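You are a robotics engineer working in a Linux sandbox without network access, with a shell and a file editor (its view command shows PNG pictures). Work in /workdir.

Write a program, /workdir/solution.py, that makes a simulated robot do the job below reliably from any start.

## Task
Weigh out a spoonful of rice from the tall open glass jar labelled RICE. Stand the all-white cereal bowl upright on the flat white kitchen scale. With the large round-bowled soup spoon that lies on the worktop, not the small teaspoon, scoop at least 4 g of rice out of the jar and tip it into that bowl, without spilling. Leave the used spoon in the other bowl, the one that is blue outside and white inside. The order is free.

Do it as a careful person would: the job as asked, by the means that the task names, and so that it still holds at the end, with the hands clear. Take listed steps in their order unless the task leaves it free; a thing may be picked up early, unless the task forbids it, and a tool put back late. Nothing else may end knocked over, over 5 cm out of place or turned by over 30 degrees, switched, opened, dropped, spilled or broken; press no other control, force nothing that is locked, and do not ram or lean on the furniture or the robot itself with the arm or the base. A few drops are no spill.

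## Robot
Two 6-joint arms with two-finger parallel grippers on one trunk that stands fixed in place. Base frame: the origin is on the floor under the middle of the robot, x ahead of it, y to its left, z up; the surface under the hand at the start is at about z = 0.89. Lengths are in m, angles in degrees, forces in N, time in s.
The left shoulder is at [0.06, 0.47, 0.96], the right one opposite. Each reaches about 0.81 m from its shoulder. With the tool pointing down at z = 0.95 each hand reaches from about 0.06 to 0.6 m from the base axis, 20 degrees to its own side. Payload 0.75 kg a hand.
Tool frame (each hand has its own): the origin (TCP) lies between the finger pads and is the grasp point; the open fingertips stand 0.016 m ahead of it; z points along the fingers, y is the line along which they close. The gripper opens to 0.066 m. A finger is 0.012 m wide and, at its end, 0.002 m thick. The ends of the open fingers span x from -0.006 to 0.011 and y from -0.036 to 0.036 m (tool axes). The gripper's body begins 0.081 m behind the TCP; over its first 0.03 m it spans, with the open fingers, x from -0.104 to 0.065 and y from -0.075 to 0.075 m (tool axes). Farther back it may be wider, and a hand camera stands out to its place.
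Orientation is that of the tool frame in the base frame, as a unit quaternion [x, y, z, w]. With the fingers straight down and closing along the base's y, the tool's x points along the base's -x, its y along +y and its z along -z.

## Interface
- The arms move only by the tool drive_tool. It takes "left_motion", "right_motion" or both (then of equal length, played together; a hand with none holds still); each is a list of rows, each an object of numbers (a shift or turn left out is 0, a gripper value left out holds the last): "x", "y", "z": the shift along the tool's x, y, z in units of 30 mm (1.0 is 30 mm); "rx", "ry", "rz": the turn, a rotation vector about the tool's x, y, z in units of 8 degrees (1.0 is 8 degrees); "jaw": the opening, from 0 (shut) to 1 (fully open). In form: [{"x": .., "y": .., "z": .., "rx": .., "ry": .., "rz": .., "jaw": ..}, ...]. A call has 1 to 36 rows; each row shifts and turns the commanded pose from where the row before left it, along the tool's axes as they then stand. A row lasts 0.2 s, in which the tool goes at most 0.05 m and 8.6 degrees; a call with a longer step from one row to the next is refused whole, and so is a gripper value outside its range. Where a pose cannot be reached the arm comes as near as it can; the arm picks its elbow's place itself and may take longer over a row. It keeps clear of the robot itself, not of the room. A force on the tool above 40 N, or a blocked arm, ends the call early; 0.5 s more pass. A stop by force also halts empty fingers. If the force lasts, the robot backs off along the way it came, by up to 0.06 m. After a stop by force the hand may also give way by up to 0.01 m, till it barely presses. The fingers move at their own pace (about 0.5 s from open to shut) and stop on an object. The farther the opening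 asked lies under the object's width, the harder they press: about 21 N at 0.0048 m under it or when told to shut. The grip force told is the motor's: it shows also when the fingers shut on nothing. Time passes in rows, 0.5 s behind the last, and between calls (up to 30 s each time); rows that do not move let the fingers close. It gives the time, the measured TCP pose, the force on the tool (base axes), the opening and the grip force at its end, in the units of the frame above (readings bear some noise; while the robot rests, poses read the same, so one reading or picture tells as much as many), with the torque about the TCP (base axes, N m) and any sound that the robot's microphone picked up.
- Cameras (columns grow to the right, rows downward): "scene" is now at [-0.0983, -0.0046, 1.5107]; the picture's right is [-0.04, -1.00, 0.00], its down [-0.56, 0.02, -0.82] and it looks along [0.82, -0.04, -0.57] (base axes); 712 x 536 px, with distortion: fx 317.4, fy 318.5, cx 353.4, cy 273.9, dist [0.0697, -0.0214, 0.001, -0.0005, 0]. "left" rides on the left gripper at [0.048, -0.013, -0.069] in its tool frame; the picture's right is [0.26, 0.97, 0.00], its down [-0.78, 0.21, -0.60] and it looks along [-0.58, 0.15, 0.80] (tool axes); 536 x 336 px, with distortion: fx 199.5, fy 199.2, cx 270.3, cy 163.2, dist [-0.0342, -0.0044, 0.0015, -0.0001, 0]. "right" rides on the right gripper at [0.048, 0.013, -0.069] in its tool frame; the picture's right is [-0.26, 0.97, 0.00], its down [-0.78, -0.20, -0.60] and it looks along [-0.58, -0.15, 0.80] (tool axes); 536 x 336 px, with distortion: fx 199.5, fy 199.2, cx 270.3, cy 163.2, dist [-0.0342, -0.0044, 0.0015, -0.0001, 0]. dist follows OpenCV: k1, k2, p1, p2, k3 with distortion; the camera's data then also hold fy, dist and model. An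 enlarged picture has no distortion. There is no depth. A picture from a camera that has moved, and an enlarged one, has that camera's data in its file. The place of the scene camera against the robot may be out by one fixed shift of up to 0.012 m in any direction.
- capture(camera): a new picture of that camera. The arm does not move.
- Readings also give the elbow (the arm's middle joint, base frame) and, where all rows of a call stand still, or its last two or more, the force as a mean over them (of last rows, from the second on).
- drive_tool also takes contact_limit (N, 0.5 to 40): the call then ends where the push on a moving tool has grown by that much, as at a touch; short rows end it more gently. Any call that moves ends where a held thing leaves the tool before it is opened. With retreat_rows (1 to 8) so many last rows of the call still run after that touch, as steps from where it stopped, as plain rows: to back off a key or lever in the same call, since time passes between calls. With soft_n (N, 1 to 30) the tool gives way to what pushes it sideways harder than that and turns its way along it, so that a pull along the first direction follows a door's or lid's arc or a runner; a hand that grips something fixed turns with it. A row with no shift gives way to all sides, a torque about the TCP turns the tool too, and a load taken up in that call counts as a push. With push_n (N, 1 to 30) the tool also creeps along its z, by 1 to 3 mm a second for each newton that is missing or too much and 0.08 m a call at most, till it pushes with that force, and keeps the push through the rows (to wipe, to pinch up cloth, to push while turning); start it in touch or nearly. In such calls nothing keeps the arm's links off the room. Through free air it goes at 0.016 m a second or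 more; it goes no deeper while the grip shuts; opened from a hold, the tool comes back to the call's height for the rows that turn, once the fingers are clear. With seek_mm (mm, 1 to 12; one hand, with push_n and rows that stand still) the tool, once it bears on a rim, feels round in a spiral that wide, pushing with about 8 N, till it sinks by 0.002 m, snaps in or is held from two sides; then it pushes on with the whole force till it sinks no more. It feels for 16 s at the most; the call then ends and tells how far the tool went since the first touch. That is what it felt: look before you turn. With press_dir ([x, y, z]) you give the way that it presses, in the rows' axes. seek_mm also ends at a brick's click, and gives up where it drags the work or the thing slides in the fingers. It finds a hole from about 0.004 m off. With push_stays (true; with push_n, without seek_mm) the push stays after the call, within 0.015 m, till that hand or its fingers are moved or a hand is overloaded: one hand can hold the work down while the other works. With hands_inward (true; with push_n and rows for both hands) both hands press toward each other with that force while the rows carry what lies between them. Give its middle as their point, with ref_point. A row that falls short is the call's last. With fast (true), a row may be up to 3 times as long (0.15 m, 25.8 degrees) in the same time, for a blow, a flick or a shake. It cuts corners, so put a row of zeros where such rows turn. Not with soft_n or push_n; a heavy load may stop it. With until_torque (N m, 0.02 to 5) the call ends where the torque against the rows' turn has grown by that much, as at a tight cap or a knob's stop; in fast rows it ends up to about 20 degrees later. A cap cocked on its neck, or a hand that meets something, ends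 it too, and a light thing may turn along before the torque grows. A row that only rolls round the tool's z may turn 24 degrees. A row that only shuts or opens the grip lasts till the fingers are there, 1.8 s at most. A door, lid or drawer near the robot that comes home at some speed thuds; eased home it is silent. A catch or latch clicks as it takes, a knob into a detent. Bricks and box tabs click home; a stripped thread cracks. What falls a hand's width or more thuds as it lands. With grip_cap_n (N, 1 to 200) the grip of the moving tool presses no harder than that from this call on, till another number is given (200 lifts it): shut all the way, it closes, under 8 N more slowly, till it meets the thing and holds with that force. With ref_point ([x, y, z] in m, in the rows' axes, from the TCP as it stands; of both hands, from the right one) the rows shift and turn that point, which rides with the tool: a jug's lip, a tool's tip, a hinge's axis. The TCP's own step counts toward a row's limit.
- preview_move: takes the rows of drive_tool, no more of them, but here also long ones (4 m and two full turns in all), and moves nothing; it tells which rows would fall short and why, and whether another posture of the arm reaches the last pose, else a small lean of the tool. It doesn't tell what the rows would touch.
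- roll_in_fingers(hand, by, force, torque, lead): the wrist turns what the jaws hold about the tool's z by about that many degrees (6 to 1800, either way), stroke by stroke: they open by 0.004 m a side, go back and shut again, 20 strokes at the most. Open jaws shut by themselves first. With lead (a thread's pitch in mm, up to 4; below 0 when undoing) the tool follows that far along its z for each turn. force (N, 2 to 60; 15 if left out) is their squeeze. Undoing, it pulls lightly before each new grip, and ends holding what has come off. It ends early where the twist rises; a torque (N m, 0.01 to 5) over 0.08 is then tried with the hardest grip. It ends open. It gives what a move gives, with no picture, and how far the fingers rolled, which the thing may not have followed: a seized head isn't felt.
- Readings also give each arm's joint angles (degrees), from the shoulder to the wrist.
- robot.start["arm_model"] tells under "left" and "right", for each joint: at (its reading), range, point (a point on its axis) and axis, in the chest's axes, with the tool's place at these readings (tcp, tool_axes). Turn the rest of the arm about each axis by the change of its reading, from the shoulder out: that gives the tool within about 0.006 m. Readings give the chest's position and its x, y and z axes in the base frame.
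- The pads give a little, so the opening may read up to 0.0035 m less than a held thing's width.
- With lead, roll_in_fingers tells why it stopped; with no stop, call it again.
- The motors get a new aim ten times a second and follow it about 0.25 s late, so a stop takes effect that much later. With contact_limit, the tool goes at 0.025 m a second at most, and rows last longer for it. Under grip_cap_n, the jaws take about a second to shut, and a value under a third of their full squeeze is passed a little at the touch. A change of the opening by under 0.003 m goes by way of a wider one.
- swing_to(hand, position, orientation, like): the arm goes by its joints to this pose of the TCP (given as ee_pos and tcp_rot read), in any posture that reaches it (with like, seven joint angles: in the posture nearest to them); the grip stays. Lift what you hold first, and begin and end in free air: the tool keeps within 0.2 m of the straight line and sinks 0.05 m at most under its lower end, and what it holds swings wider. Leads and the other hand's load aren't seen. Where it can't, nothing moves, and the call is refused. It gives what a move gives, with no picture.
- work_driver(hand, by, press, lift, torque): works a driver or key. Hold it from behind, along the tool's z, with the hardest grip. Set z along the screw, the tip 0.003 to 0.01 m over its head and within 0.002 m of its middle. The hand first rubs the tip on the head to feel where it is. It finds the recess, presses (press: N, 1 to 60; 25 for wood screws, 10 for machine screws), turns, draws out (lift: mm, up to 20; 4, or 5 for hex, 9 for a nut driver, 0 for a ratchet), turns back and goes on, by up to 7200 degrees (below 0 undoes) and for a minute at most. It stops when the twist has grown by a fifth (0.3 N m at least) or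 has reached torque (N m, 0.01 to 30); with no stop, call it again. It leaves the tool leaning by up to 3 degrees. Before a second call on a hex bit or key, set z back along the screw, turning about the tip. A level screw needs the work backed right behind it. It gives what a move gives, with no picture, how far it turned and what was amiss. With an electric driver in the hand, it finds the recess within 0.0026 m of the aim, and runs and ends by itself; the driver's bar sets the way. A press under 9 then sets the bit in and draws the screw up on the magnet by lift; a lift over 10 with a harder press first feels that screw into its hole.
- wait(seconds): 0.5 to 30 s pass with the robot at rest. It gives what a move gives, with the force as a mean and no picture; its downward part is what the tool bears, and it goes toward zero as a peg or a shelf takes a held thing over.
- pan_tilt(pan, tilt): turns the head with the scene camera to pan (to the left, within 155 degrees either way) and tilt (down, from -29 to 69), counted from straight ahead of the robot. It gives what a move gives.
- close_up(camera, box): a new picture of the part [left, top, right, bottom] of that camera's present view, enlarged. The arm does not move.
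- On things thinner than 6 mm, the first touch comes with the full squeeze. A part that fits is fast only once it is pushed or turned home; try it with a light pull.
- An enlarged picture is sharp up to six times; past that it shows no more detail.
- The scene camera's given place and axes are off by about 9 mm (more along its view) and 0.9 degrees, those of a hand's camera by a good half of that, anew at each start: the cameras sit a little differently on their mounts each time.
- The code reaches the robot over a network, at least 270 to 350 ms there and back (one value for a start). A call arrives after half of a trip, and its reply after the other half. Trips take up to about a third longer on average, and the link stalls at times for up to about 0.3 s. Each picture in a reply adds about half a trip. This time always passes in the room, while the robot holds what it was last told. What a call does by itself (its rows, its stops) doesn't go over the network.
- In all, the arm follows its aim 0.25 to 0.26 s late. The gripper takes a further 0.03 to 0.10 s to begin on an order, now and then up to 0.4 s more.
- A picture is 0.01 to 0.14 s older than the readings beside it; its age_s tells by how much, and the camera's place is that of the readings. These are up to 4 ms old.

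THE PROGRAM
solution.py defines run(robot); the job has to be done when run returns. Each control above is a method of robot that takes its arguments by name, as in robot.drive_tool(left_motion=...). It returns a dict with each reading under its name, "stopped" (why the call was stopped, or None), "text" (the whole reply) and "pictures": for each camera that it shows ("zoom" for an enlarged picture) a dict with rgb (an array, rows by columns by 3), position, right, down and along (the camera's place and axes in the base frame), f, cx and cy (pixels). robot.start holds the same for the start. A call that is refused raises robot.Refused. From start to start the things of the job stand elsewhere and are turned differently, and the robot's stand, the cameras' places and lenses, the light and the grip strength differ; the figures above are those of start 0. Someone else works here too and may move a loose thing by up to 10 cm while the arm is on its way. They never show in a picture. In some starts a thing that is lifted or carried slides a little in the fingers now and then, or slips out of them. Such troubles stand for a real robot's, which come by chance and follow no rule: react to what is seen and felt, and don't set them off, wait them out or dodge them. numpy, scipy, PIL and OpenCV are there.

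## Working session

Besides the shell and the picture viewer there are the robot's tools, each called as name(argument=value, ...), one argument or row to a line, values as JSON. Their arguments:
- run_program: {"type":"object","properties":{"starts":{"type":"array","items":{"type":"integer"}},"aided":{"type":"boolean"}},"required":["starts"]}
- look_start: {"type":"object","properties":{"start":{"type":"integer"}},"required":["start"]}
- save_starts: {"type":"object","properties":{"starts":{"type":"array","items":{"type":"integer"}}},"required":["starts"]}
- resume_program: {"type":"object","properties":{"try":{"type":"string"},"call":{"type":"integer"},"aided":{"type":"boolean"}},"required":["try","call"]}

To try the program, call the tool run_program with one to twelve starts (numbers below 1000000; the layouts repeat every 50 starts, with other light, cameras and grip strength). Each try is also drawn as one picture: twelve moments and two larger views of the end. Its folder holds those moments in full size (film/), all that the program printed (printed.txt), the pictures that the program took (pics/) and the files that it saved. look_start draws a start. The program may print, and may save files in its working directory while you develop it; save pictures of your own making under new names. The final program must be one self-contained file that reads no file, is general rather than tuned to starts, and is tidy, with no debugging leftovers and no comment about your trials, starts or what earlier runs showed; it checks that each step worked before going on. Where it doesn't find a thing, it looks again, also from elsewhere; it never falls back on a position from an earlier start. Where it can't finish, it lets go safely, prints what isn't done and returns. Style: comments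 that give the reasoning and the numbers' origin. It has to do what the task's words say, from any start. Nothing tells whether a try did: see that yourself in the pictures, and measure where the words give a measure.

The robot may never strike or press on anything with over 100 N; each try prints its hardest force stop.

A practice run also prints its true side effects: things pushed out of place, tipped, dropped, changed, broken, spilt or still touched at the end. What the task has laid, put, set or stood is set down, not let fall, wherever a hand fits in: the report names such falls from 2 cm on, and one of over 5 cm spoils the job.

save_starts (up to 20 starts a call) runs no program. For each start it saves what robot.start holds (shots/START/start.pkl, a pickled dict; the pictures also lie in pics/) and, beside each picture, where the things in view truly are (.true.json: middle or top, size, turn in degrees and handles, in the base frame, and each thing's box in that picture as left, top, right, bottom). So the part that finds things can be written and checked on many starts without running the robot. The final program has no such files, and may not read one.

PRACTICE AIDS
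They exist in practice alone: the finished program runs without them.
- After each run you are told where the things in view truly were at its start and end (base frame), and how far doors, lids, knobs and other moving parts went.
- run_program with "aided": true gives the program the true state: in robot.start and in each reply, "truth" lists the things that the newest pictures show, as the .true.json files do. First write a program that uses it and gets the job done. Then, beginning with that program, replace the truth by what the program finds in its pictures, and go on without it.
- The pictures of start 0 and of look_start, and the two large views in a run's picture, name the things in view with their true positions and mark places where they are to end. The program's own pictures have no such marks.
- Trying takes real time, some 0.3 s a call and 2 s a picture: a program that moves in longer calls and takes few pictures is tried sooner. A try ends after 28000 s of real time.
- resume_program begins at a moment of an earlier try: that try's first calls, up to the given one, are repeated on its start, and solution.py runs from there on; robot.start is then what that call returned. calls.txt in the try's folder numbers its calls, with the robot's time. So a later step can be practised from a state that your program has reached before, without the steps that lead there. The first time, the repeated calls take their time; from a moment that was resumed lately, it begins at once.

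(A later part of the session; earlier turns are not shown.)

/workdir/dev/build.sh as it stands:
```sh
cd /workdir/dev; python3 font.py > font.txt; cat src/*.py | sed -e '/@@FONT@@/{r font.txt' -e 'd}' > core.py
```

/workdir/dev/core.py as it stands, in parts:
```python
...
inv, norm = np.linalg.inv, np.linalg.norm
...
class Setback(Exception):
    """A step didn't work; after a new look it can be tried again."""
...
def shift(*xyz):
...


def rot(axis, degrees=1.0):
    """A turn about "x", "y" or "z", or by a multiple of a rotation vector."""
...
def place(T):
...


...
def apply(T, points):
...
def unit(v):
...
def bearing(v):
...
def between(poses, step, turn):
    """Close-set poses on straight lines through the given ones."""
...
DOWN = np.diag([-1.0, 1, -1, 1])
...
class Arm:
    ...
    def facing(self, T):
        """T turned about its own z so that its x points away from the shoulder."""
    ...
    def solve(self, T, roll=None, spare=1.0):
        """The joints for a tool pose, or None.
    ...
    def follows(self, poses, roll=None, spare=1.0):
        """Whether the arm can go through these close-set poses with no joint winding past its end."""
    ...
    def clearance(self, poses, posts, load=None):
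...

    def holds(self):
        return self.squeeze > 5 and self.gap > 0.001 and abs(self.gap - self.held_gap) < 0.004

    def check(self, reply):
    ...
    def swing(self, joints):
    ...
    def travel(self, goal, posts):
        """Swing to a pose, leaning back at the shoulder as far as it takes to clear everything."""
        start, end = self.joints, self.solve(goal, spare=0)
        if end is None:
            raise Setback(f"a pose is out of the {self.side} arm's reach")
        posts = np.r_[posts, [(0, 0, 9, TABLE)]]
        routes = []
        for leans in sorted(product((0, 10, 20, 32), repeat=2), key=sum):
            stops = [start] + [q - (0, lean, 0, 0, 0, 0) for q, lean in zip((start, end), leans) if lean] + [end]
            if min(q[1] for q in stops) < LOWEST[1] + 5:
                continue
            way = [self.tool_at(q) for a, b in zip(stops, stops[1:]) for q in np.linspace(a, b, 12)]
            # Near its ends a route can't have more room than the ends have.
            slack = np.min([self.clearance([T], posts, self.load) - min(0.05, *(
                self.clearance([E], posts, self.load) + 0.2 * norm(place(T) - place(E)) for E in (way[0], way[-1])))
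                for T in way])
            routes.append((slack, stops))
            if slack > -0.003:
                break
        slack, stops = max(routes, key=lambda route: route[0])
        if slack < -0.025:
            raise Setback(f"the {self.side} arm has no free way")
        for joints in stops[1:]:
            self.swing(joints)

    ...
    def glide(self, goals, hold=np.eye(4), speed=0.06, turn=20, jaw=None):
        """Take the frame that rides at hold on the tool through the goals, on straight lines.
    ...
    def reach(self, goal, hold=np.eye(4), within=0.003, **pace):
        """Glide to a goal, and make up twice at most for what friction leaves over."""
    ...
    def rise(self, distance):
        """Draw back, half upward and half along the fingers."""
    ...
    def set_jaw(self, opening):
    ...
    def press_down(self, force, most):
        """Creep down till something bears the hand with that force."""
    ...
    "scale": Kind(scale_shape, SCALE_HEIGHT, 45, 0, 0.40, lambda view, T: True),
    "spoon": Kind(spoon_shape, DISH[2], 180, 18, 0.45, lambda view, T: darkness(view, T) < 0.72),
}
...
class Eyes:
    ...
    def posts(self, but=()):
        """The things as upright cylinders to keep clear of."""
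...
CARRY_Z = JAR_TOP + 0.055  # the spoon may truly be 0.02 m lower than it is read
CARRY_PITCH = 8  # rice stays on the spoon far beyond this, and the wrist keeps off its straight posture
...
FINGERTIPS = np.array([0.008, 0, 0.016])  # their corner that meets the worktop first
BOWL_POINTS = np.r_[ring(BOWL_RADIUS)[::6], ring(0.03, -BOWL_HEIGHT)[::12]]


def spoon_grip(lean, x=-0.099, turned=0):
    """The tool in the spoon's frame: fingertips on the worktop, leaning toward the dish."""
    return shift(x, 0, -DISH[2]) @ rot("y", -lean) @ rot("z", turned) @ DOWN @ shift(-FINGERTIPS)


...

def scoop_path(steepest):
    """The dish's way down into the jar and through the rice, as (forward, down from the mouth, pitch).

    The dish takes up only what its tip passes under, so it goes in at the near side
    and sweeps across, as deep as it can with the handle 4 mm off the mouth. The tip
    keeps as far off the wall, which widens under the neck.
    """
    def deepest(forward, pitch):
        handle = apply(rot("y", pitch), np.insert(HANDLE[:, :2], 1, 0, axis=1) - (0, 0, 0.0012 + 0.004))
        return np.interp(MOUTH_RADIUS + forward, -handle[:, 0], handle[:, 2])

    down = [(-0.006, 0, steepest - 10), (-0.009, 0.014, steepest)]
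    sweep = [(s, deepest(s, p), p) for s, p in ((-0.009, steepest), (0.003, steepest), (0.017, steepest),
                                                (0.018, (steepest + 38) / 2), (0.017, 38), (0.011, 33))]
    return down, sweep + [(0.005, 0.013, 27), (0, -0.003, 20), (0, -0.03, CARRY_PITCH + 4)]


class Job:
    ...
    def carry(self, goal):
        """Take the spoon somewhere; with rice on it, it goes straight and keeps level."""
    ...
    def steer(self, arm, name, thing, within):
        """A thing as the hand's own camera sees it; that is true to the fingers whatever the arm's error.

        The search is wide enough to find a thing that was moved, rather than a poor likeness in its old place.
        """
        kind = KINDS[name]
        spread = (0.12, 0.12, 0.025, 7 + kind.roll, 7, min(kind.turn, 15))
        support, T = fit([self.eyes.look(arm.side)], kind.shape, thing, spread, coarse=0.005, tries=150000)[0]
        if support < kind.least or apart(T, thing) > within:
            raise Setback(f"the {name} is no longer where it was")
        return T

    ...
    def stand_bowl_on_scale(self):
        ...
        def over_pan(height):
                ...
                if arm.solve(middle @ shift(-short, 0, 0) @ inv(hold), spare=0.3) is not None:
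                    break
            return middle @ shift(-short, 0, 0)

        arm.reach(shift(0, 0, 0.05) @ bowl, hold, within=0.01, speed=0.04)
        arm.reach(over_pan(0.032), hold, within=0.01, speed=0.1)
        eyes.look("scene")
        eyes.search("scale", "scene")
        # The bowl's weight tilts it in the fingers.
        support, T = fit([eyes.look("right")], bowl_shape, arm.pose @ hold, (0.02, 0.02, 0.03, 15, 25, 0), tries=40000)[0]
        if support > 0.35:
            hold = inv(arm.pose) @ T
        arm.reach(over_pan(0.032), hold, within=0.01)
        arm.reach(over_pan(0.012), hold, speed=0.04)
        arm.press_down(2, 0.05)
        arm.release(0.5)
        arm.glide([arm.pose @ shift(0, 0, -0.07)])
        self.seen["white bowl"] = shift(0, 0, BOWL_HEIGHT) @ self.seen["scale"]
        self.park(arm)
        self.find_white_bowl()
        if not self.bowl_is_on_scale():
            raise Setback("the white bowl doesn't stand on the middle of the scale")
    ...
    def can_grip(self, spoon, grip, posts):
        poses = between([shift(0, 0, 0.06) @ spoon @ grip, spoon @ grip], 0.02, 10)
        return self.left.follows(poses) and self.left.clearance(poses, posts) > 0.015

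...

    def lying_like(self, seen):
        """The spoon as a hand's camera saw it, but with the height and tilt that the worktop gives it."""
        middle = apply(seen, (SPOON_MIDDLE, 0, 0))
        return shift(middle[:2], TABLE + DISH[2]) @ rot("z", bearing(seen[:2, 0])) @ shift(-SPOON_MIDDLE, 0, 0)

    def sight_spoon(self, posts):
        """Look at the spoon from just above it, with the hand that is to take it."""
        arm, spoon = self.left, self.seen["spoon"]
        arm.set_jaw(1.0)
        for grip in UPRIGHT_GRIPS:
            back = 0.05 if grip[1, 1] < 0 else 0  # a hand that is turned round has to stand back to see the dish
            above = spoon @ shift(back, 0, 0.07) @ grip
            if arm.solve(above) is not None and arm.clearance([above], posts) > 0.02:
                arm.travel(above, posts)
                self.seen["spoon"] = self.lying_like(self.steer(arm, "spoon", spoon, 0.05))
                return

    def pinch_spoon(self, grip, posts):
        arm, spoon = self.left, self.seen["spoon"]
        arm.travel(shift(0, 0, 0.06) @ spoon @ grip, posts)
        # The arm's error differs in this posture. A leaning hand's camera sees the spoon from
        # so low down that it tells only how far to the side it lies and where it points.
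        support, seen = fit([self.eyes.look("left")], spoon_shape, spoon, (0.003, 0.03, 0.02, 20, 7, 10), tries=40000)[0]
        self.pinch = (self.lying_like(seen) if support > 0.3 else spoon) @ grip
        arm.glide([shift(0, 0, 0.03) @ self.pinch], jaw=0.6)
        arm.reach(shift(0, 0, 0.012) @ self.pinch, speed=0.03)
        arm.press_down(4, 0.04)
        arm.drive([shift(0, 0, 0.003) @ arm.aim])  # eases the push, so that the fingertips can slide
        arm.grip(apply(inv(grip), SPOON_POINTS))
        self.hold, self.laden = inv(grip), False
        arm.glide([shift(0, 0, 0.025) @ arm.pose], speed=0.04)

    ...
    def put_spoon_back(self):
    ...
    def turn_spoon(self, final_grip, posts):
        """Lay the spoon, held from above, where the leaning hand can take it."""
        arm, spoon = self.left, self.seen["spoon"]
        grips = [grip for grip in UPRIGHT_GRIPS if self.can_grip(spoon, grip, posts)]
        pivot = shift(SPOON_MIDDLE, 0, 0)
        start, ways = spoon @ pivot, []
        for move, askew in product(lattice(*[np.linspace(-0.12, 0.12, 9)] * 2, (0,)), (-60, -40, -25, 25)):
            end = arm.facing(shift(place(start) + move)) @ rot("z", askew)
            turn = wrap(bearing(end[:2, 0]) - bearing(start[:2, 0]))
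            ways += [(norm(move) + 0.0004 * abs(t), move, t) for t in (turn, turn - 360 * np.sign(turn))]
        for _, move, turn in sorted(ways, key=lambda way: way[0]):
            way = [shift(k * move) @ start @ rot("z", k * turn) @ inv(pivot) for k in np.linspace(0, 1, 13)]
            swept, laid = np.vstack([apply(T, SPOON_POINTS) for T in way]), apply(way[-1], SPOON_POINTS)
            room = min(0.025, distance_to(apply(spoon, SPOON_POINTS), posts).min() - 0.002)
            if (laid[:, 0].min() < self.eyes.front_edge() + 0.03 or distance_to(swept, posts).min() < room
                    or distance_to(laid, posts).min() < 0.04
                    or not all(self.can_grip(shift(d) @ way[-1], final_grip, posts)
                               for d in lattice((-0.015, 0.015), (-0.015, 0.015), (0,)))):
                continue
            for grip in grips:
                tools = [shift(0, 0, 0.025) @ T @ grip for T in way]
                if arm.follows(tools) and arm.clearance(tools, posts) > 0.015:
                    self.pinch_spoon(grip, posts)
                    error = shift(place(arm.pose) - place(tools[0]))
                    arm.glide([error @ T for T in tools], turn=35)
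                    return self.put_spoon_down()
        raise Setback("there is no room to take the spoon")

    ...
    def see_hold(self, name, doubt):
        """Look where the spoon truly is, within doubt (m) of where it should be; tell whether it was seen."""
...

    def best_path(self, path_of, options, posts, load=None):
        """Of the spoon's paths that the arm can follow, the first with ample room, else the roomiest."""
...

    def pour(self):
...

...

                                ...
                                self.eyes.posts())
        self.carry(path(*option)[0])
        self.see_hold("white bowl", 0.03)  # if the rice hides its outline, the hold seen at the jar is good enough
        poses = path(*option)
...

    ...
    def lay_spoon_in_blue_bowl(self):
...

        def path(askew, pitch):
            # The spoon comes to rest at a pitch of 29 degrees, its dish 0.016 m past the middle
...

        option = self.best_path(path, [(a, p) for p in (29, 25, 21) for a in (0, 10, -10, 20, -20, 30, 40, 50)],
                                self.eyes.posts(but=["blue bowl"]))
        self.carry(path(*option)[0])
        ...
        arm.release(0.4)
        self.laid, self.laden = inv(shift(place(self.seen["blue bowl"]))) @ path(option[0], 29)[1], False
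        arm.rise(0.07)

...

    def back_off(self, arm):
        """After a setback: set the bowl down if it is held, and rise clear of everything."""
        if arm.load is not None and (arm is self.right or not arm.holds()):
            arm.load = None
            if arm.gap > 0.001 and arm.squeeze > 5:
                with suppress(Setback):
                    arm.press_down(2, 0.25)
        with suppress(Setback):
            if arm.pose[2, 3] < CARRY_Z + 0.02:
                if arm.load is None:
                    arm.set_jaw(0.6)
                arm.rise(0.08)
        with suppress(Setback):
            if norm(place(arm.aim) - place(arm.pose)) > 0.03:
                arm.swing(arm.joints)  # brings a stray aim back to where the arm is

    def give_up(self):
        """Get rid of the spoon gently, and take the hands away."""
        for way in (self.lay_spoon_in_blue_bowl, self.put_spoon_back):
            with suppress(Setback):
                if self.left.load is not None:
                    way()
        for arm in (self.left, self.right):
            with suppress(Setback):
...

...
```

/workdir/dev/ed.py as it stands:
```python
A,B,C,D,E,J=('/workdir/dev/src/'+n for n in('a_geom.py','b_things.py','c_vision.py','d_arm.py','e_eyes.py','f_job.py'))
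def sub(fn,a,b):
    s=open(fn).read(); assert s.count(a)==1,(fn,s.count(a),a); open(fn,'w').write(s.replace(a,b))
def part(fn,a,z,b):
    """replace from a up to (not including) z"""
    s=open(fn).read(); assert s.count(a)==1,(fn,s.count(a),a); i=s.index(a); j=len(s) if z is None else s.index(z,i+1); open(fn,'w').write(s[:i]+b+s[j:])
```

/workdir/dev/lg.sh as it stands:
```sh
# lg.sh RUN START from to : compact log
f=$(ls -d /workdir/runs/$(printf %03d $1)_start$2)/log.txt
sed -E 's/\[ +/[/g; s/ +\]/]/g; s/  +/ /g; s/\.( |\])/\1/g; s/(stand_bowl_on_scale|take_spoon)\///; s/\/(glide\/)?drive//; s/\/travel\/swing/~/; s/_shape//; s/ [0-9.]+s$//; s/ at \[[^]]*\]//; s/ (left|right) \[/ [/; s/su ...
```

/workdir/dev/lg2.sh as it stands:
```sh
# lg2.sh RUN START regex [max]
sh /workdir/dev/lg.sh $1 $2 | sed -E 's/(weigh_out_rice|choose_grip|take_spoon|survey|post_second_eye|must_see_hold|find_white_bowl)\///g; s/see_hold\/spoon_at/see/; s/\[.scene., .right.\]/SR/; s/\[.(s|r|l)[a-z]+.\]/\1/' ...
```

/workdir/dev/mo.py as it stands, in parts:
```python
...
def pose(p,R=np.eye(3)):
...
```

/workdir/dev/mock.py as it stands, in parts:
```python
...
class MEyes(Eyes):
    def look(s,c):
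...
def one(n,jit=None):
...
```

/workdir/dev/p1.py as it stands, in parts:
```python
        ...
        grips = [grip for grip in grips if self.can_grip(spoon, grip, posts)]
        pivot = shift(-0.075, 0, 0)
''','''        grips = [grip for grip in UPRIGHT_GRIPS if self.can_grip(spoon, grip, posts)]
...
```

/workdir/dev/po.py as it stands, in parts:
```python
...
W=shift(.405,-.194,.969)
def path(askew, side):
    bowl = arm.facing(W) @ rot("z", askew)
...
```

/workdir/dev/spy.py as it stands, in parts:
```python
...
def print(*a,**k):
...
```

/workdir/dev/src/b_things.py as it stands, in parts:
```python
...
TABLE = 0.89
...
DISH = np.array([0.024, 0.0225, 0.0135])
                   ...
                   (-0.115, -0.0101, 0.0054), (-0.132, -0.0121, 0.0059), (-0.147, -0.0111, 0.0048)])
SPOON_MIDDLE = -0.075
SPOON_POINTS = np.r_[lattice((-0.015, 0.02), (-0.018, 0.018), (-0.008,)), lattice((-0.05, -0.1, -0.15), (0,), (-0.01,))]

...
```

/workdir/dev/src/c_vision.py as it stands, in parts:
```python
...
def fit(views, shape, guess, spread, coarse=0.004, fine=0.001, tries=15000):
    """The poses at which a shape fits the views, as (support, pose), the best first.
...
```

View /workdir/out/a.png

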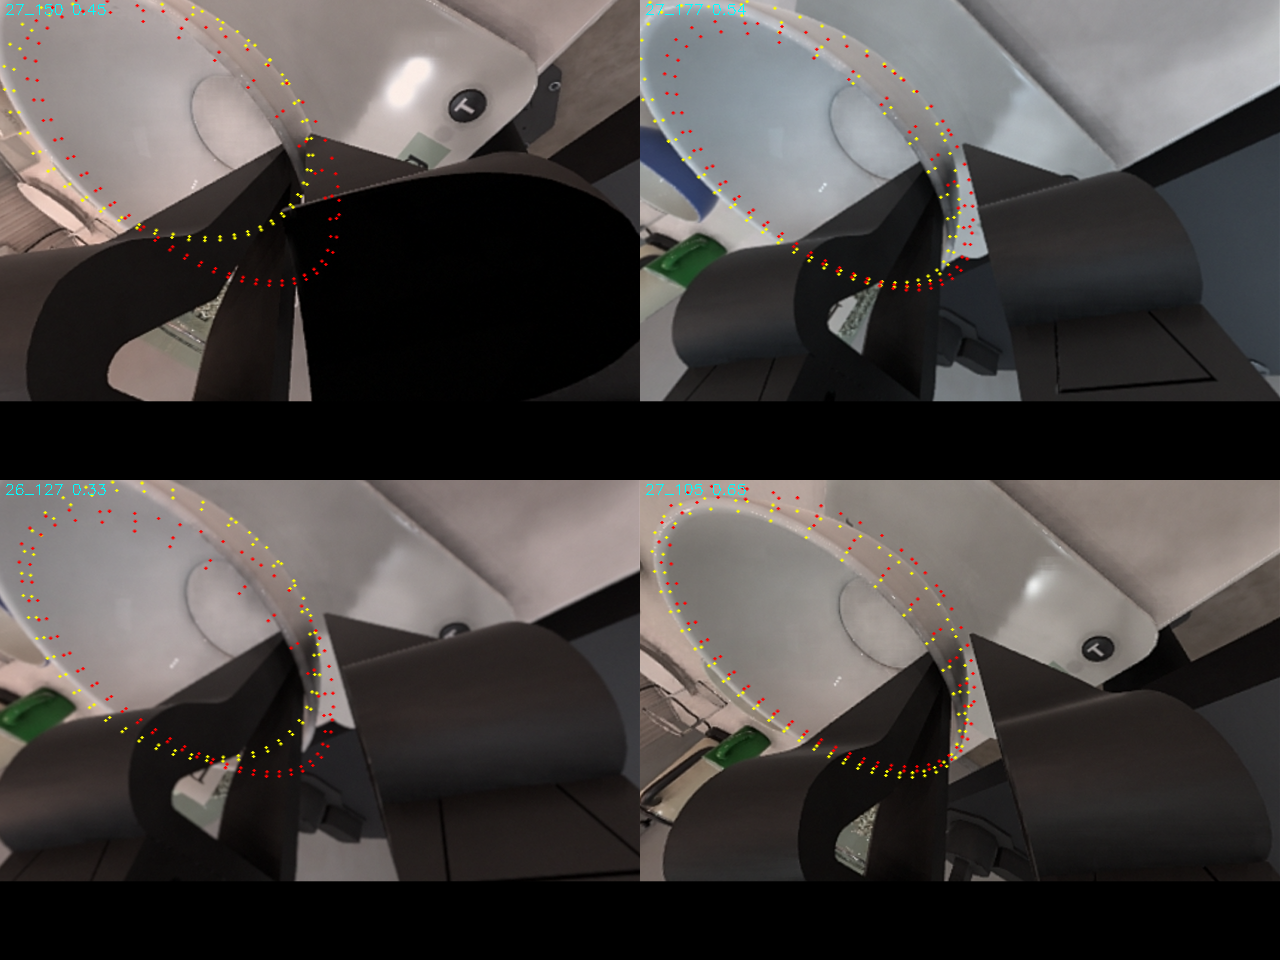

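```bash
cd /workdir/dev; sh lg2.sh 27 189 '^F[0-9]+ find/search spoon|Setback' 200 | tail -n +5 | head -36 | cut -c1-70 | paste - - ; grep -h "find/search spoon_shape" /workdir/runs/02[67]_*/log.txt | grep err | awk '{print $4,$6}' | sort | uniq -c | tr '\n' ' '
```

```text
>> Setback: the left hand lost its hold	F52 find/search spoon s 0.58 moved [-197 -191 0] err [-19 -51 889] rot
F53 find/search spoon l 0.47 moved [-69 -7.3 0]	F54 find/search spoon l 0.36 moved [18 -17 -16]
F55 find/search spoon l 0.63 moved [-118 -170 0] err [57 -32 889] rot 	F56 find/search spoon l 0.52 moved [-0.9 8.1 12] err [56 -23 902] rot 
>> Setback: there is no room to take the spoon	F72 find/search spoon s 0.54 moved [-193 -320 0] err [-15 -181 889] ro
F73 find/search spoon s 0.48 moved [29 -3.7 -20] err [314 95 868] rot 	>> Setback: there is no room to take the spoon
F89 find/search spoon s 0.58 moved [-197 -191 0] err [-19 -51 889] rot	F90 find/search spoon s 0.47 moved [20 0.2 -18] err [315 92 870] rot [
>> Setback: there is no room to take the spoon	F106 find/search spoon s 0.57 moved [-197 -192 0] err [-19 -52 889] ro
F107 find/search spoon l 0.39 moved [188 -7.6 0]	F108 find/search spoon l 0.35 moved [39 -8.6 -28]
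F109 find/search spoon l 0.55 moved [-156 -188 0] err [21 -48 889] rot	F110 find/search spoon l 0.48 moved [-2.4 2.8 5.4] err [19 -45 894] ro
>> Setback: the spoon is no longer where it was	F127 find/search spoon s 0.58 moved [-197 -191 0]
F128 find/search spoon l 0.44 moved [-93 -277 0]	F129 find/search spoon l 0.35 moved [16 -15 -13]
F130 find/search spoon l 0.61 moved [-115 -170 0] err [60 -32 889] rot	F131 find/search spoon l 0.51 moved [-3.2 -0.6 1.8] err [57 -32 891] r
>> Setback: there is no room to take the spoon	F147 find/search spoon s 0.58 moved [-197 -190 0] err [-19 -51 889] ro
F148 find/search spoon s 0.46 moved [19 -0 -16] err [312 92 872] rot [	>> Setback: there is no room to take the spoon
F164 find/search spoon s 0.54 moved [-192 -326 0] err [-13 -186 889] r	F165 find/search spoon l 0.42 moved [104 30 0]
F166 find/search spoon l 0.38 moved [6.6 -8.7 -21]	F167 find/search spoon l 0.35 moved [39 -8.3 -27]
F168 find/search spoon l 0.34 moved [-15 -3.5 -29]	F169 find/search spoon l 0.55 moved [-157 -188 0] err [20 -48 889] rot
F170 find/search spoon l 0.49 moved [-3.7 8.2 14] err [16 -40 903] rot	>> Setback: the spoon is no longer where it was
      1 ['left'] 0.48       1 ['left'] 0.49       2 ['left'] 0.51       1 ['left'] 0.52       2 ['left'] 0.55       1 ['left'] 0.60       1 ['left'] 0.61       1 ['left'] 0.63       1 ['scene'] 0.46       1 ['scene'] 0.47       3 ['scene'] 0.48       1 ['scene'] 0.49       2 ['scene'] 0.50       2 ['scene'] 0.54       1 ['scene'] 0.55       2 ['scene'] 0.57       5 ['scene'] 0.58       2 ['scene'] 0.59       4 ['scene'] 0.60       5 ['scene'] 0.61       1 ['scene'] 0.63       1 ['scene'] 0.65       1 ['scene'] 0.67       4 ['scene'] 0.68       6 ['scene'] 0.69       5 ['scene'] 0.70       1 ['scene'] 0.71       2 ['scene']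 0.72       1 ['scene'] 0.73       2 ['scene'] 0.74       4 ['scene'] 0.76       3 ['scene'] 0.77       2 ['scene'] 0.78       1 ['scene'] 0.79       1 ['scene'] 0.82       1 ['scene'] 0.83       1 ['scene'] 0.84       1 ['scene'] 0.85       1 ['scene'] 0.86       3 ['scene'] 0.88       3 ['scene'] 0.89       4 ['scene'] 0.90       3 ['scene'] 0.91       2 ['scene'] 0.93 
```

```bash
cd /workdir/dev; cat > p2.py <<'EOF'
from ed import *
sub(E,'DISH[2], 180, 18, 0.45,','DISH[2], 180, 18, 0.55,')
sub(J,'        if support < kind.least or apart','        if support < 0.42 or apart')
part(J,'def spoon_grip(','def scoop_path','''def spoon_grip(lean, turned=0):
    """The tool in the spoon's frame: fingertips on the worktop, leaning toward the dish."""
    return shift(GRIP_X, 0, -DISH[2]) @ rot("y", -lean) @ rot("z", turned) @ DOWN @ shift(-FINGERTIPS)


UPRIGHT_GRIPS = [spoon_grip(0), spoon_grip(20), spoon_grip(-20), spoon_grip(0, turned=180)]


def lookout(spoon, grip):
    """A pose over a grip from which the hand's camera sees the dish; a hand turned round has to stand back."""
    return spoon @ shift(0.07 if grip[1, 1] < 0 else 0, 0, 0.065) @ grip


def lying_like(seen):
    """The spoon as a hand's camera saw it, but with the height and tilt that the worktop gives it."""
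    return shift(apply(seen, (GRIP_X, 0, 0))[:2], TABLE + DISH[2]) @ rot("z", bearing(seen[:2, 0])) @ shift(-GRIP_X, 0, 0)


''')
sub(J,'BOWL_POINTS =','GRIP_X = -0.103  # here the handle is wide enough not to roll, and still 6 mm off the worktop\nBOWL_POINTS =')
sub(B,'SPOON_MIDDLE = -0.075\n','')
sub(J,'pivot = shift(SPOON_MIDDLE, 0, 0)','pivot = shift(-0.075, 0, 0)')
part(J,'    def lying_like(self','        arm.glide([shift(0, 0, 0.03) @ self.pinch]','''    def sight_spoon(self, posts):
        """Look at the spoon from just above it, with the hand that is to take it."""
        arm, spoon = self.left, self.seen["spoon"]
        arm.set_jaw(1.0)
        for above in (lookout(spoon, grip) for grip in UPRIGHT_GRIPS):
            if arm.solve(above) is not None and arm.clearance([above], posts) > 0.02:
                arm.travel(above, posts)
                self.seen["spoon"] = lying_like(self.steer(arm, "spoon", spoon, 0.05))
                return

    def pinch_spoon(self, grip, posts):
        arm, spoon = self.left, self.seen["spoon"]
        arm.travel(lookout(spoon, grip), posts)
        # The arm's error differs in this posture. A leaning hand's camera sees the spoon from
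        # so low down that it tells only how far to the side it lies and where it points.
        support, seen = fit([self.eyes.look("left")], spoon_shape, spoon, (0.003, 0.03, 0.025, 20, 7, 10), tries=40000)[0]
        if support < 0.33:
            raise Setback("the spoon is no longer where it was")
        self.pinch = lying_like(seen) @ grip
''')
sub(J,'poses = between([shift(0, 0, 0.06) @ spoon @ grip, spoon @ grip], 0.02, 10)','poses = between([lookout(spoon, grip), shift(0, 0, 0.03) @ spoon @ grip, spoon @ grip], 0.02, 10)')
part(J,"        # The bowl's weight tilts it","        arm.reach(over_pan(0.032), hold, within=0.01)\n",'')
part(J,'        def path(askew, side):','        self.carry(path(*option)[0])\n        self.see_hold("white','''        def path(short, side, askew):
            # The rice leaves between 50 and 75 degrees of roll, by the lower edge and a
            # little forward. The rising pitch keeps the handle off the rim.
            bowl = arm.facing(self.seen["white bowl"]) @ rot("z", askew) @ shift(-short, 0.013 * side, 0)
            above = bowl @ shift(-0.02, 0, CARRY_Z - bowl[2, 3]) @ rot("y", CARRY_PITCH)
            return [above] + [bowl @ shift(0, 0, z) @ rot("y", pitch) @ rot("x", side * roll) for z, pitch, roll in (
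                (0.045, CARRY_PITCH, 0), (0.032, 10, 25), (0.025, 16, 50), (0.022, 21, 75), (0.022, 23, 100))]

        option = self.best_path(path, product((0.01, 0.03), (1, -1), (10, 5, 0, 20, 30, -10, 40, -20, 50, -30)),
                                self.eyes.posts())
''')
part(J,'    def back_off(self, arm):','    def give_up','''    def back_off(self, arm):
        """After a setback, rise clear of everything. The bowl is set down, and so is a spoon that has rolled."""
        rolled = False
        if not arm.pinches():
            arm.load = None
        elif arm is self.right:
            arm.load = None
            with suppress(Setback):
                arm.press_down(2, 0.25)
        elif arm.load is not None:
            rolled, arm.held_gap = not arm.holds(), arm.gap
        with suppress(Setback):
            if arm.pose[2, 3] < CARRY_Z + 0.02:
                if arm.load is None:
                    arm.set_jaw(0.6)
                arm.rise(0.08)
        with suppress(Setback):
            if norm(place(arm.aim) - place(arm.pose)) > 0.03:
                arm.swing(arm.joints)  # brings a stray aim back to where the arm is
            if rolled:
                self.put_spoon_back()

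''')
sub(D,'''    def holds(self):
        return self.squeeze > 5 and self.gap > 0.001 and abs(self.gap - self.held_gap) < 0.004
''','''    def pinches(self):
        return self.squeeze > 5 and self.gap > 0.001

    def holds(self):
        """Whether the fingers have their load as they took it."""
        return self.pinches() and abs(self.gap - self.held_gap) < 0.004
''')
EOF
python3 p2.py && sh build.sh && cat > m2.py <<'EOF'
import mock,sys
from mock import *
# adverse: the bowl ends 25 mm farther from the left shoulder, the hold is 12 mm short
sb=Job.stand_bowl_on_scale
def stand(s):
    sb(s); r=s.eyes.robot; W=r.T['white bowl']; d=unit((place(W)-s.left.shoulder)*(1,1,0)); r.T['white bowl']=shift(.025*d)@W; s.seen['white bowl']=r.T['white bowl']
Job.stand_bowl_on_scale=stand
sc=Job.scoop
def scoop(s):
    r=s.eyes.robot; n,h=r.held['left']; r.held['left']=(n,h@shift(-.012,0,0)); sc(s)
Job.scoop=scoop
for n in range(50): one(n)
EOF
(timeout 560 python3 mock.py > /tmp/m1.txt 2>&1 &) ; timeout 560 python3 m2.py > /tmp/m2.txt 2>&1; sleep 5; for f in /tmp/m1.txt /tmp/m2.txt; do cut -c1-220 $f | awk '{ if ($2!="ok") print; else n++ } END {print n, "ok"}'; done; grep "(0.03" /tmp/m1.txt | cut -c1-150
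```

```text
12 FAIL there is no room to take the spoon ['take_spoon', 'turn_spoon'] pinches 0 [] t 56 calls 28 minc 0.087 roll/row 1 minp 48 cpu 3
39 FAIL there is no room to take the spoon ['take_spoon', 'turn_spoon'] pinches 0 [] t 54 calls 28 minc 0.026 roll/row 1 minp 47 cpu 3
48 ok
12 FAIL there is no room to take the spoon ['take_spoon', 'turn_spoon'] pinches 0 [] t 56 calls 28 minc 0.087 roll/row 1 minp 48 cpu 4
39 FAIL there is no room to take the spoon ['take_spoon', 'turn_spoon'] pinches 0 [] t 54 calls 28 minc 0.026 roll/row 1 minp 47 cpu 4
48 ok
8 ok pinches 1 [('lean', 46, 1), 53, (0.03, 1, 40), (0, 29)] t 139 calls 62 minc 0.066 roll/row 5 minp 48 cpu 1
11 ok pinches 1 [('lean', 46, 1), 53, (0.03, 1, 30), (-10, 29)] t 142 calls 64 minc 0.046 roll/row 4 minp 45 cpu 2
```

```bash
cd /workdir/dev; cat > m3.py <<'EOF'
"""python3 m3.py thing n0 n1: mock with one thing moved by 3..10 cm"""
import mock,sys
from mock import *
name=sys.argv[1]
R={'white bowl':.065,'blue bowl':.065,'jar':.045}
def pts(n,T):
    if n=='spoon': return [(*apply(T,(x,0,0))[:2],r) for x,r in((0,.024),(-.05,.005),(-.1,.005),(-.15,.005))]
    if n=='scale': return [(*apply(T,(x,y,0))[:2],.03) for x in(-.1,-.03,.06) for y in(-.055,.055)]
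    return [(*T[:2,3],R[n])]
for k in range(int(sys.argv[2]),int(sys.argv[3])):
    rng=np.random.default_rng(k); out=[]
    def jit(T):
        front=T['scale'][0,3]-.14
        for _ in range(500):
            a=rng.uniform(0,6.283); d=rng.uniform(.03,.1); N=shift(d*np.cos(a),d*np.sin(a),0)@T[name]
            if name=='spoon': N=N@shift(-.06,0,0)@rot('z',rng.uniform(-15,15))@shift(.06,0,0)
            if all(p[0]-p[2]>front for p in pts(name,N)) and all(np.hypot(p[0]-q[0],p[1]-q[1])>p[2]+q[2]+.02 for o in T if o!=name for p in pts(name,N) for q in pts(o,T[o])):
                T[name]=N; print(k,'move',np.round([d*np.cos(a),d*np.sin(a)],3),end=' '); return
    one(k%50,jit)
EOF
python3 - <<'EOF'
from ed import *
sub(J,'def spoon_grip(lean, turned=0):','def spoon_grip(lean, turned=0, x=GRIP_X):')
sub(J,'return shift(GRIP_X, 0, -DISH[2])','return shift(x, 0, -DISH[2])')
sub(J,'UPRIGHT_GRIPS = [spoon_grip(0), spoon_grip(20), spoon_grip(-20), spoon_grip(0, turned=180)]','UPRIGHT_GRIPS = [spoon_grip(lean, turned, x) for x in (GRIP_X, -0.085) for turned in (0, 180) for lean in (0, 20, -20)]')
EOF
sh build.sh; python3 mock.py 12 39 | cut -c1-150; (timeout 500 python3 m3.py spoon 0 50 > /tmp/m1.txt 2>&1 &) ; timeout 500 python3 m3.py spoon 50 100 > /tmp/m2.txt 2>&1; sleep 20; cat /tmp/m1.txt /tmp/m2.txt | cut -c1-130 | awk '{ if ($0~/FAIL/) print; else n++ } END {print n, "ok"}'
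```

```text
12 ok pinches 2 [('lean', -20, 0), ('lean', 46, 1), 53, (0.01, 1, 30), (0, 29)] t 187 calls 81 minc 0.035 roll/row 4 minp 44 cpu 2
39 ok pinches 2 [('lean', -20, 0), ('lean', 46, 1), 53, (0.01, 1, 20), (0, 29)] t 183 calls 80 minc 0.017 roll/row 4 minp 31 cpu 2
3 move [-0.032 -0.018] 3 FAIL the left arm has no free way ['weigh_out_rice', '<lambda>', 'scoop', 'carry', 'travel'] pinches 1 [(
21 move [ 0.014 -0.071] 21 FAIL there is no room to take the spoon ['take_spoon', 'turn_spoon'] pinches 0 [] t 54 calls 28 minc 0.
47 move [-0.004 -0.083] 47 FAIL the left arm has no free way ['weigh_out_rice', '<lambda>', 'scoop', 'carry', 'travel'] pinches 1 
52 move [-0.052 -0.047] 2 FAIL the left arm has no free way ['weigh_out_rice', '<lambda>', 'scoop', 'carry', 'travel'] pinches 1 [
79 move [ 0.031 -0.017] 29 FAIL there is no room to take the spoon ['take_spoon', 'turn_spoon'] pinches 0 [] t 50 calls 26 minc 0.
96 move [-0.011 -0.081] 46 FAIL there is no room to take the spoon ['take_spoon', 'turn_spoon'] pinches 0 [] t 54 calls 28 minc 0.
94 ok
```

```bash
cd /workdir/dev; python3 - <<'EOF'
from ed import *
part(D,'        for leans in sorted(product((0, 10, 20, 32)','            if min(q[1]','''        dodges = [np.array([out * self.outward, -back, 0, 0, 0, 0]) for out, back in
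                  ((0, 0), (0, 10), (0, 20), (0, 32), (15, 20), (20, 35))]
        for pair in sorted(product(dodges, repeat=2), key=lambda pair: np.abs(pair).sum()):
            stops = [start] + [q + dodge for q, dodge in zip((start, end), pair) if dodge.any()] + [end]
''')
sub(D,'"""Swing to a pose, leaning back at the shoulder as far as it takes to clear everything."""','"""Swing to a pose, drawing back and outward at the shoulder as far as it takes to clear everything."""')
EOF
sh build.sh; for k in 3 47 52; do python3 m3.py spoon $k $((k+1)) | cut -c1-200; done; cat > m4.py <<'EOF'
import mock,sys
from mock import *
ts=Job.turn_spoon
def t(s,g,posts):
    sp=s.seen['spoon']; print('\nspoon',place(sp),round(bearing(sp[:2,0])),'jar',place(s.seen['jar']))
    for grip in UPRIGHT_GRIPS:
        poses=between([lookout(sp, grip), shift(0, 0, 0.03) @ sp @ grip, sp @ grip], 0.02, 10)
        print((s.left.follows(poses),round(s.left.clearance(poses,posts)*1000)),end='')
    print(); return ts(s,g,posts)
Job.turn_spoon=t
exec(open('m3.py').read())
EOF
for k in 21 79 96; do python3 m4.py spoon $k $((k+1)) | cut -c1-200; done
```

```text
3 move [-0.032 -0.018] 3 ok pinches 1 [('lean', 46, 1), 53, (0.01, 1, 20), (0, 29)] t 141 calls 62 minc 0.03 roll/row 4 minp 46 cpu 2
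47 move [-0.004 -0.083] 47 ok pinches 1 [('lean', 46, 1), 53, (0.01, 1, 40), (0, 29)] t 140 calls 62 minc 0.028 roll/row 4 minp 46 cpu 2
52 move [-0.052 -0.047] 2 ok pinches 1 [('lean', 46, 1), 53, (0.01, 1, 40), (0, 29)] t 141 calls 62 minc 0.027 roll/row 4 minp 45 cpu 2
21 move [ 0.014 -0.071] 
spoon [0.4562 0.3131 0.9035] 81 jar [0.348  0.153  1.0325]
(True, 0)(True, -37)(True, 14)(True, -15)(True, -37)(True, 13)(True, 14)(True, -26)(True, 13)(True, 2)(True, -37)(True, 13)
21 FAIL there is no room to take the spoon ['take_spoon', 't', 'turn_spoon'] pinches 0 [] t 54 calls 28 minc 0.093 roll/row 1 minp 45 cpu 2
79 move [ 0.031 -0.017] 
spoon [0.4878 0.3079 0.9035] 10 jar [0.388  0.174  1.0325]
(True, -4)(True, -3)(True, 3)(True, -4)(True, -5)(True, -3)(True, -4)(True, 1)(True, 3)(True, -4)(True, -5)(True, 4)
29 FAIL there is no room to take the spoon ['take_spoon', 't', 'turn_spoon'] pinches 0 [] t 50 calls 26 minc 0.047 roll/row 1 minp 46 cpu 3
96 move [-0.011 -0.081] 
spoon [0.4267 0.2817 0.9035] 26 jar [0.365  0.137  1.0325]
(True, -16)(True, -15)(True, -8)(True, -17)(True, -18)(True, -16)(True, -17)(True, -9)(True, 5)(True, -17)(True, -18)(True, -6)
46 FAIL there is no room to take the spoon ['take_spoon', 't', 'turn_spoon'] pinches 0 [] t 54 calls 28 minc 0.041 roll/row 1 minp 46 cpu 3
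```

```bash
cd /workdir/dev; python3 - <<'EOF'
from ed import *
part(J,'def spoon_grip(','def lookout','''def spoon_grip(lean, turned=0, x=GRIP_X, tilt=0):
    """The tool in the spoon's frame: fingertips on the worktop, leaning toward the dish and tilted sideways."""
    return (shift(x, 0, 0.0003 * abs(tilt) - DISH[2]) @ rot("x", tilt) @ rot("y", -lean) @ rot("z", turned)
            @ DOWN @ shift(-FINGERTIPS))


# Grips from above, the surest first; the others make room beside the jar.
UPRIGHT_GRIPS = [spoon_grip(lean, turned, x, tilt) for x, tilt in ((GRIP_X, 0), (-0.085, 0), (-0.085, 12), (-0.085, -12))
                 for turned in (0, 180) for lean in (0, 20, -20)]


''')
EOF
sh build.sh; for k in 21 79 96; do python3 m3.py spoon $k $((k+1)) | cut -c1-200; done
(timeout 520 python3 m3.py jar 0 100 > /tmp/m1.txt 2>&1 &) ; timeout 260 python3 m3.py scale 0 60 > /tmp/m2.txt 2>&1;  timeout 130 python3 m3.py "blue bowl" 0 40 > /tmp/m3.txt 2>&1; timeout 130 python3 m3.py "white bowl" 0 40 > /tmp/m4.txt 2>&1; for f in 1 2 3 4; do cat /tmp/m$f.txt | cut -c1-130 | awk '{ if ($0~/FAIL/) print; else n++ } END {print n, "ok"}'; done
```

```text
21 move [ 0.014 -0.071] 21 ok pinches 2 [('lean', -20, 0), ('lean', 46, 1), 53, (0.01, 1, 30), (0, 29)] t 183 calls 81 minc 0.034 roll/row 4 minp 29 cpu 3
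79 move [ 0.031 -0.017] 29 ok pinches 2 [('lean', 0, 0), ('lean', 46, 1), 53, (0.01, 1, 10), (0, 29)] t 175 calls 77 minc 0.018 roll/row 7 minp 31 cpu 2
96 move [-0.011 -0.081] 46 ok pinches 2 [('lean', -20, 0), ('lean', 46, 1), 53, (0.01, 1, 20), (0, 29)] t 182 calls 81 minc 0.028 roll/row 4 minp 31 cpu 2
88 move [0.022 0.076] 38 FAIL the left hand has no room at the bowl ['lay_spoon_in_blue_bowl', '<lambda>', 'best_path'] pinches 1 
91 move [-0.019  0.092] 41 FAIL there is no room to take the spoon ['take_spoon', 'turn_spoon'] pinches 0 [] t 55 calls 28 minc 0.
98 ok
60 ok
7 move [-0.066 -0.066] 7 FAIL the left hand has no room at the bowl ['lay_spoon_in_blue_bowl', '<lambda>', 'best_path'] pinches 1 
23 move [-0.026 -0.07 ] 23 FAIL the left hand has no room at the bowl ['lay_spoon_in_blue_bowl', '<lambda>', 'best_path'] pinches 
38 ok
40 ok
```

```bash
cd /workdir/dev; python3 - <<'EOF'
from ed import *
sub(J,'''        option = self.best_path(path, [(a, p) for p in (29, 25, 21) for a in (0, 10, -10, 20, -20, 30, 40, 50)],
                                self.eyes.posts(but=["blue bowl"]))''','''        option = self.best_path(path, product((29, 25, 21), sorted(range(-70, 80, 10), key=abs)),
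                                self.eyes.posts(but=["blue bowl"]))''')
sub(J,'        def path(askew, pitch):','        def path(pitch, askew):')
sub(J,'@ path(option[0], 29)[1], False','@ path(29, option[1])[1], False')
sub(J,'def best_path(self, path_of, options, posts, load=None):','def best_path(self, path_of, options, posts):')
EOF
sh build.sh; python3 m3.py jar 88 89 | cut -c1-200;python3 m4.py jar 91 92 | cut -c1-400; for k in 7 23; do python3 m3.py "blue bowl" $k $((k+1)) | cut -c1-200; done;  timeout 400 python3 mock.py 2>&1 | cut -c1-190 | awk '{ if ($2!="ok") print; else n++ } END {print n, "ok"}'
```

```text
88 move [0.022 0.076] 38 ok pinches 1 [('lean', 46, 1), 53, (0.01, 1, 10), (21, -40)] t 141 calls 62 minc 0.04 roll/row 7 minp 34 cpu 2
91 move [-0.019  0.092] 
spoon [0.4037 0.3609 0.9035] 148 jar [0.3937 0.2627 1.0325]
(False, -24)(False, 9)(True, -25)(True, -22)(True, -13)(True, -31)(False, -31)(False, -8)(True, -21)(True, -25)(True, -13)(True, -23)(True, -10)(True, 6)(True, 0)(True, -7)(True, -16)(True, -8)(False, -40)(False, -10)(False, -21)(True, -36)(True, -24)(True, -28)
41 FAIL there is no room to take the spoon ['take_spoon', 't', 'turn_spoon'] pinches 0 [] t 55 calls 28 minc 0.061 roll/row 1 minp 50 cpu 3
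7 move [-0.066 -0.066] 7 ok pinches 1 [('lean', 46, 1), 53, (0.01, 1, 20), (29, -40)] t 142 calls 62 minc 0.043 roll/row 4 minp 45 cpu 2
23 move [-0.026 -0.07 ] 23 ok pinches 1 [('lean', 46, 1), 51, (0.01, 1, 10), (21, -30)] t 144 calls 64 minc 0.025 roll/row 7 minp 18 cpu 2
50 ok
```

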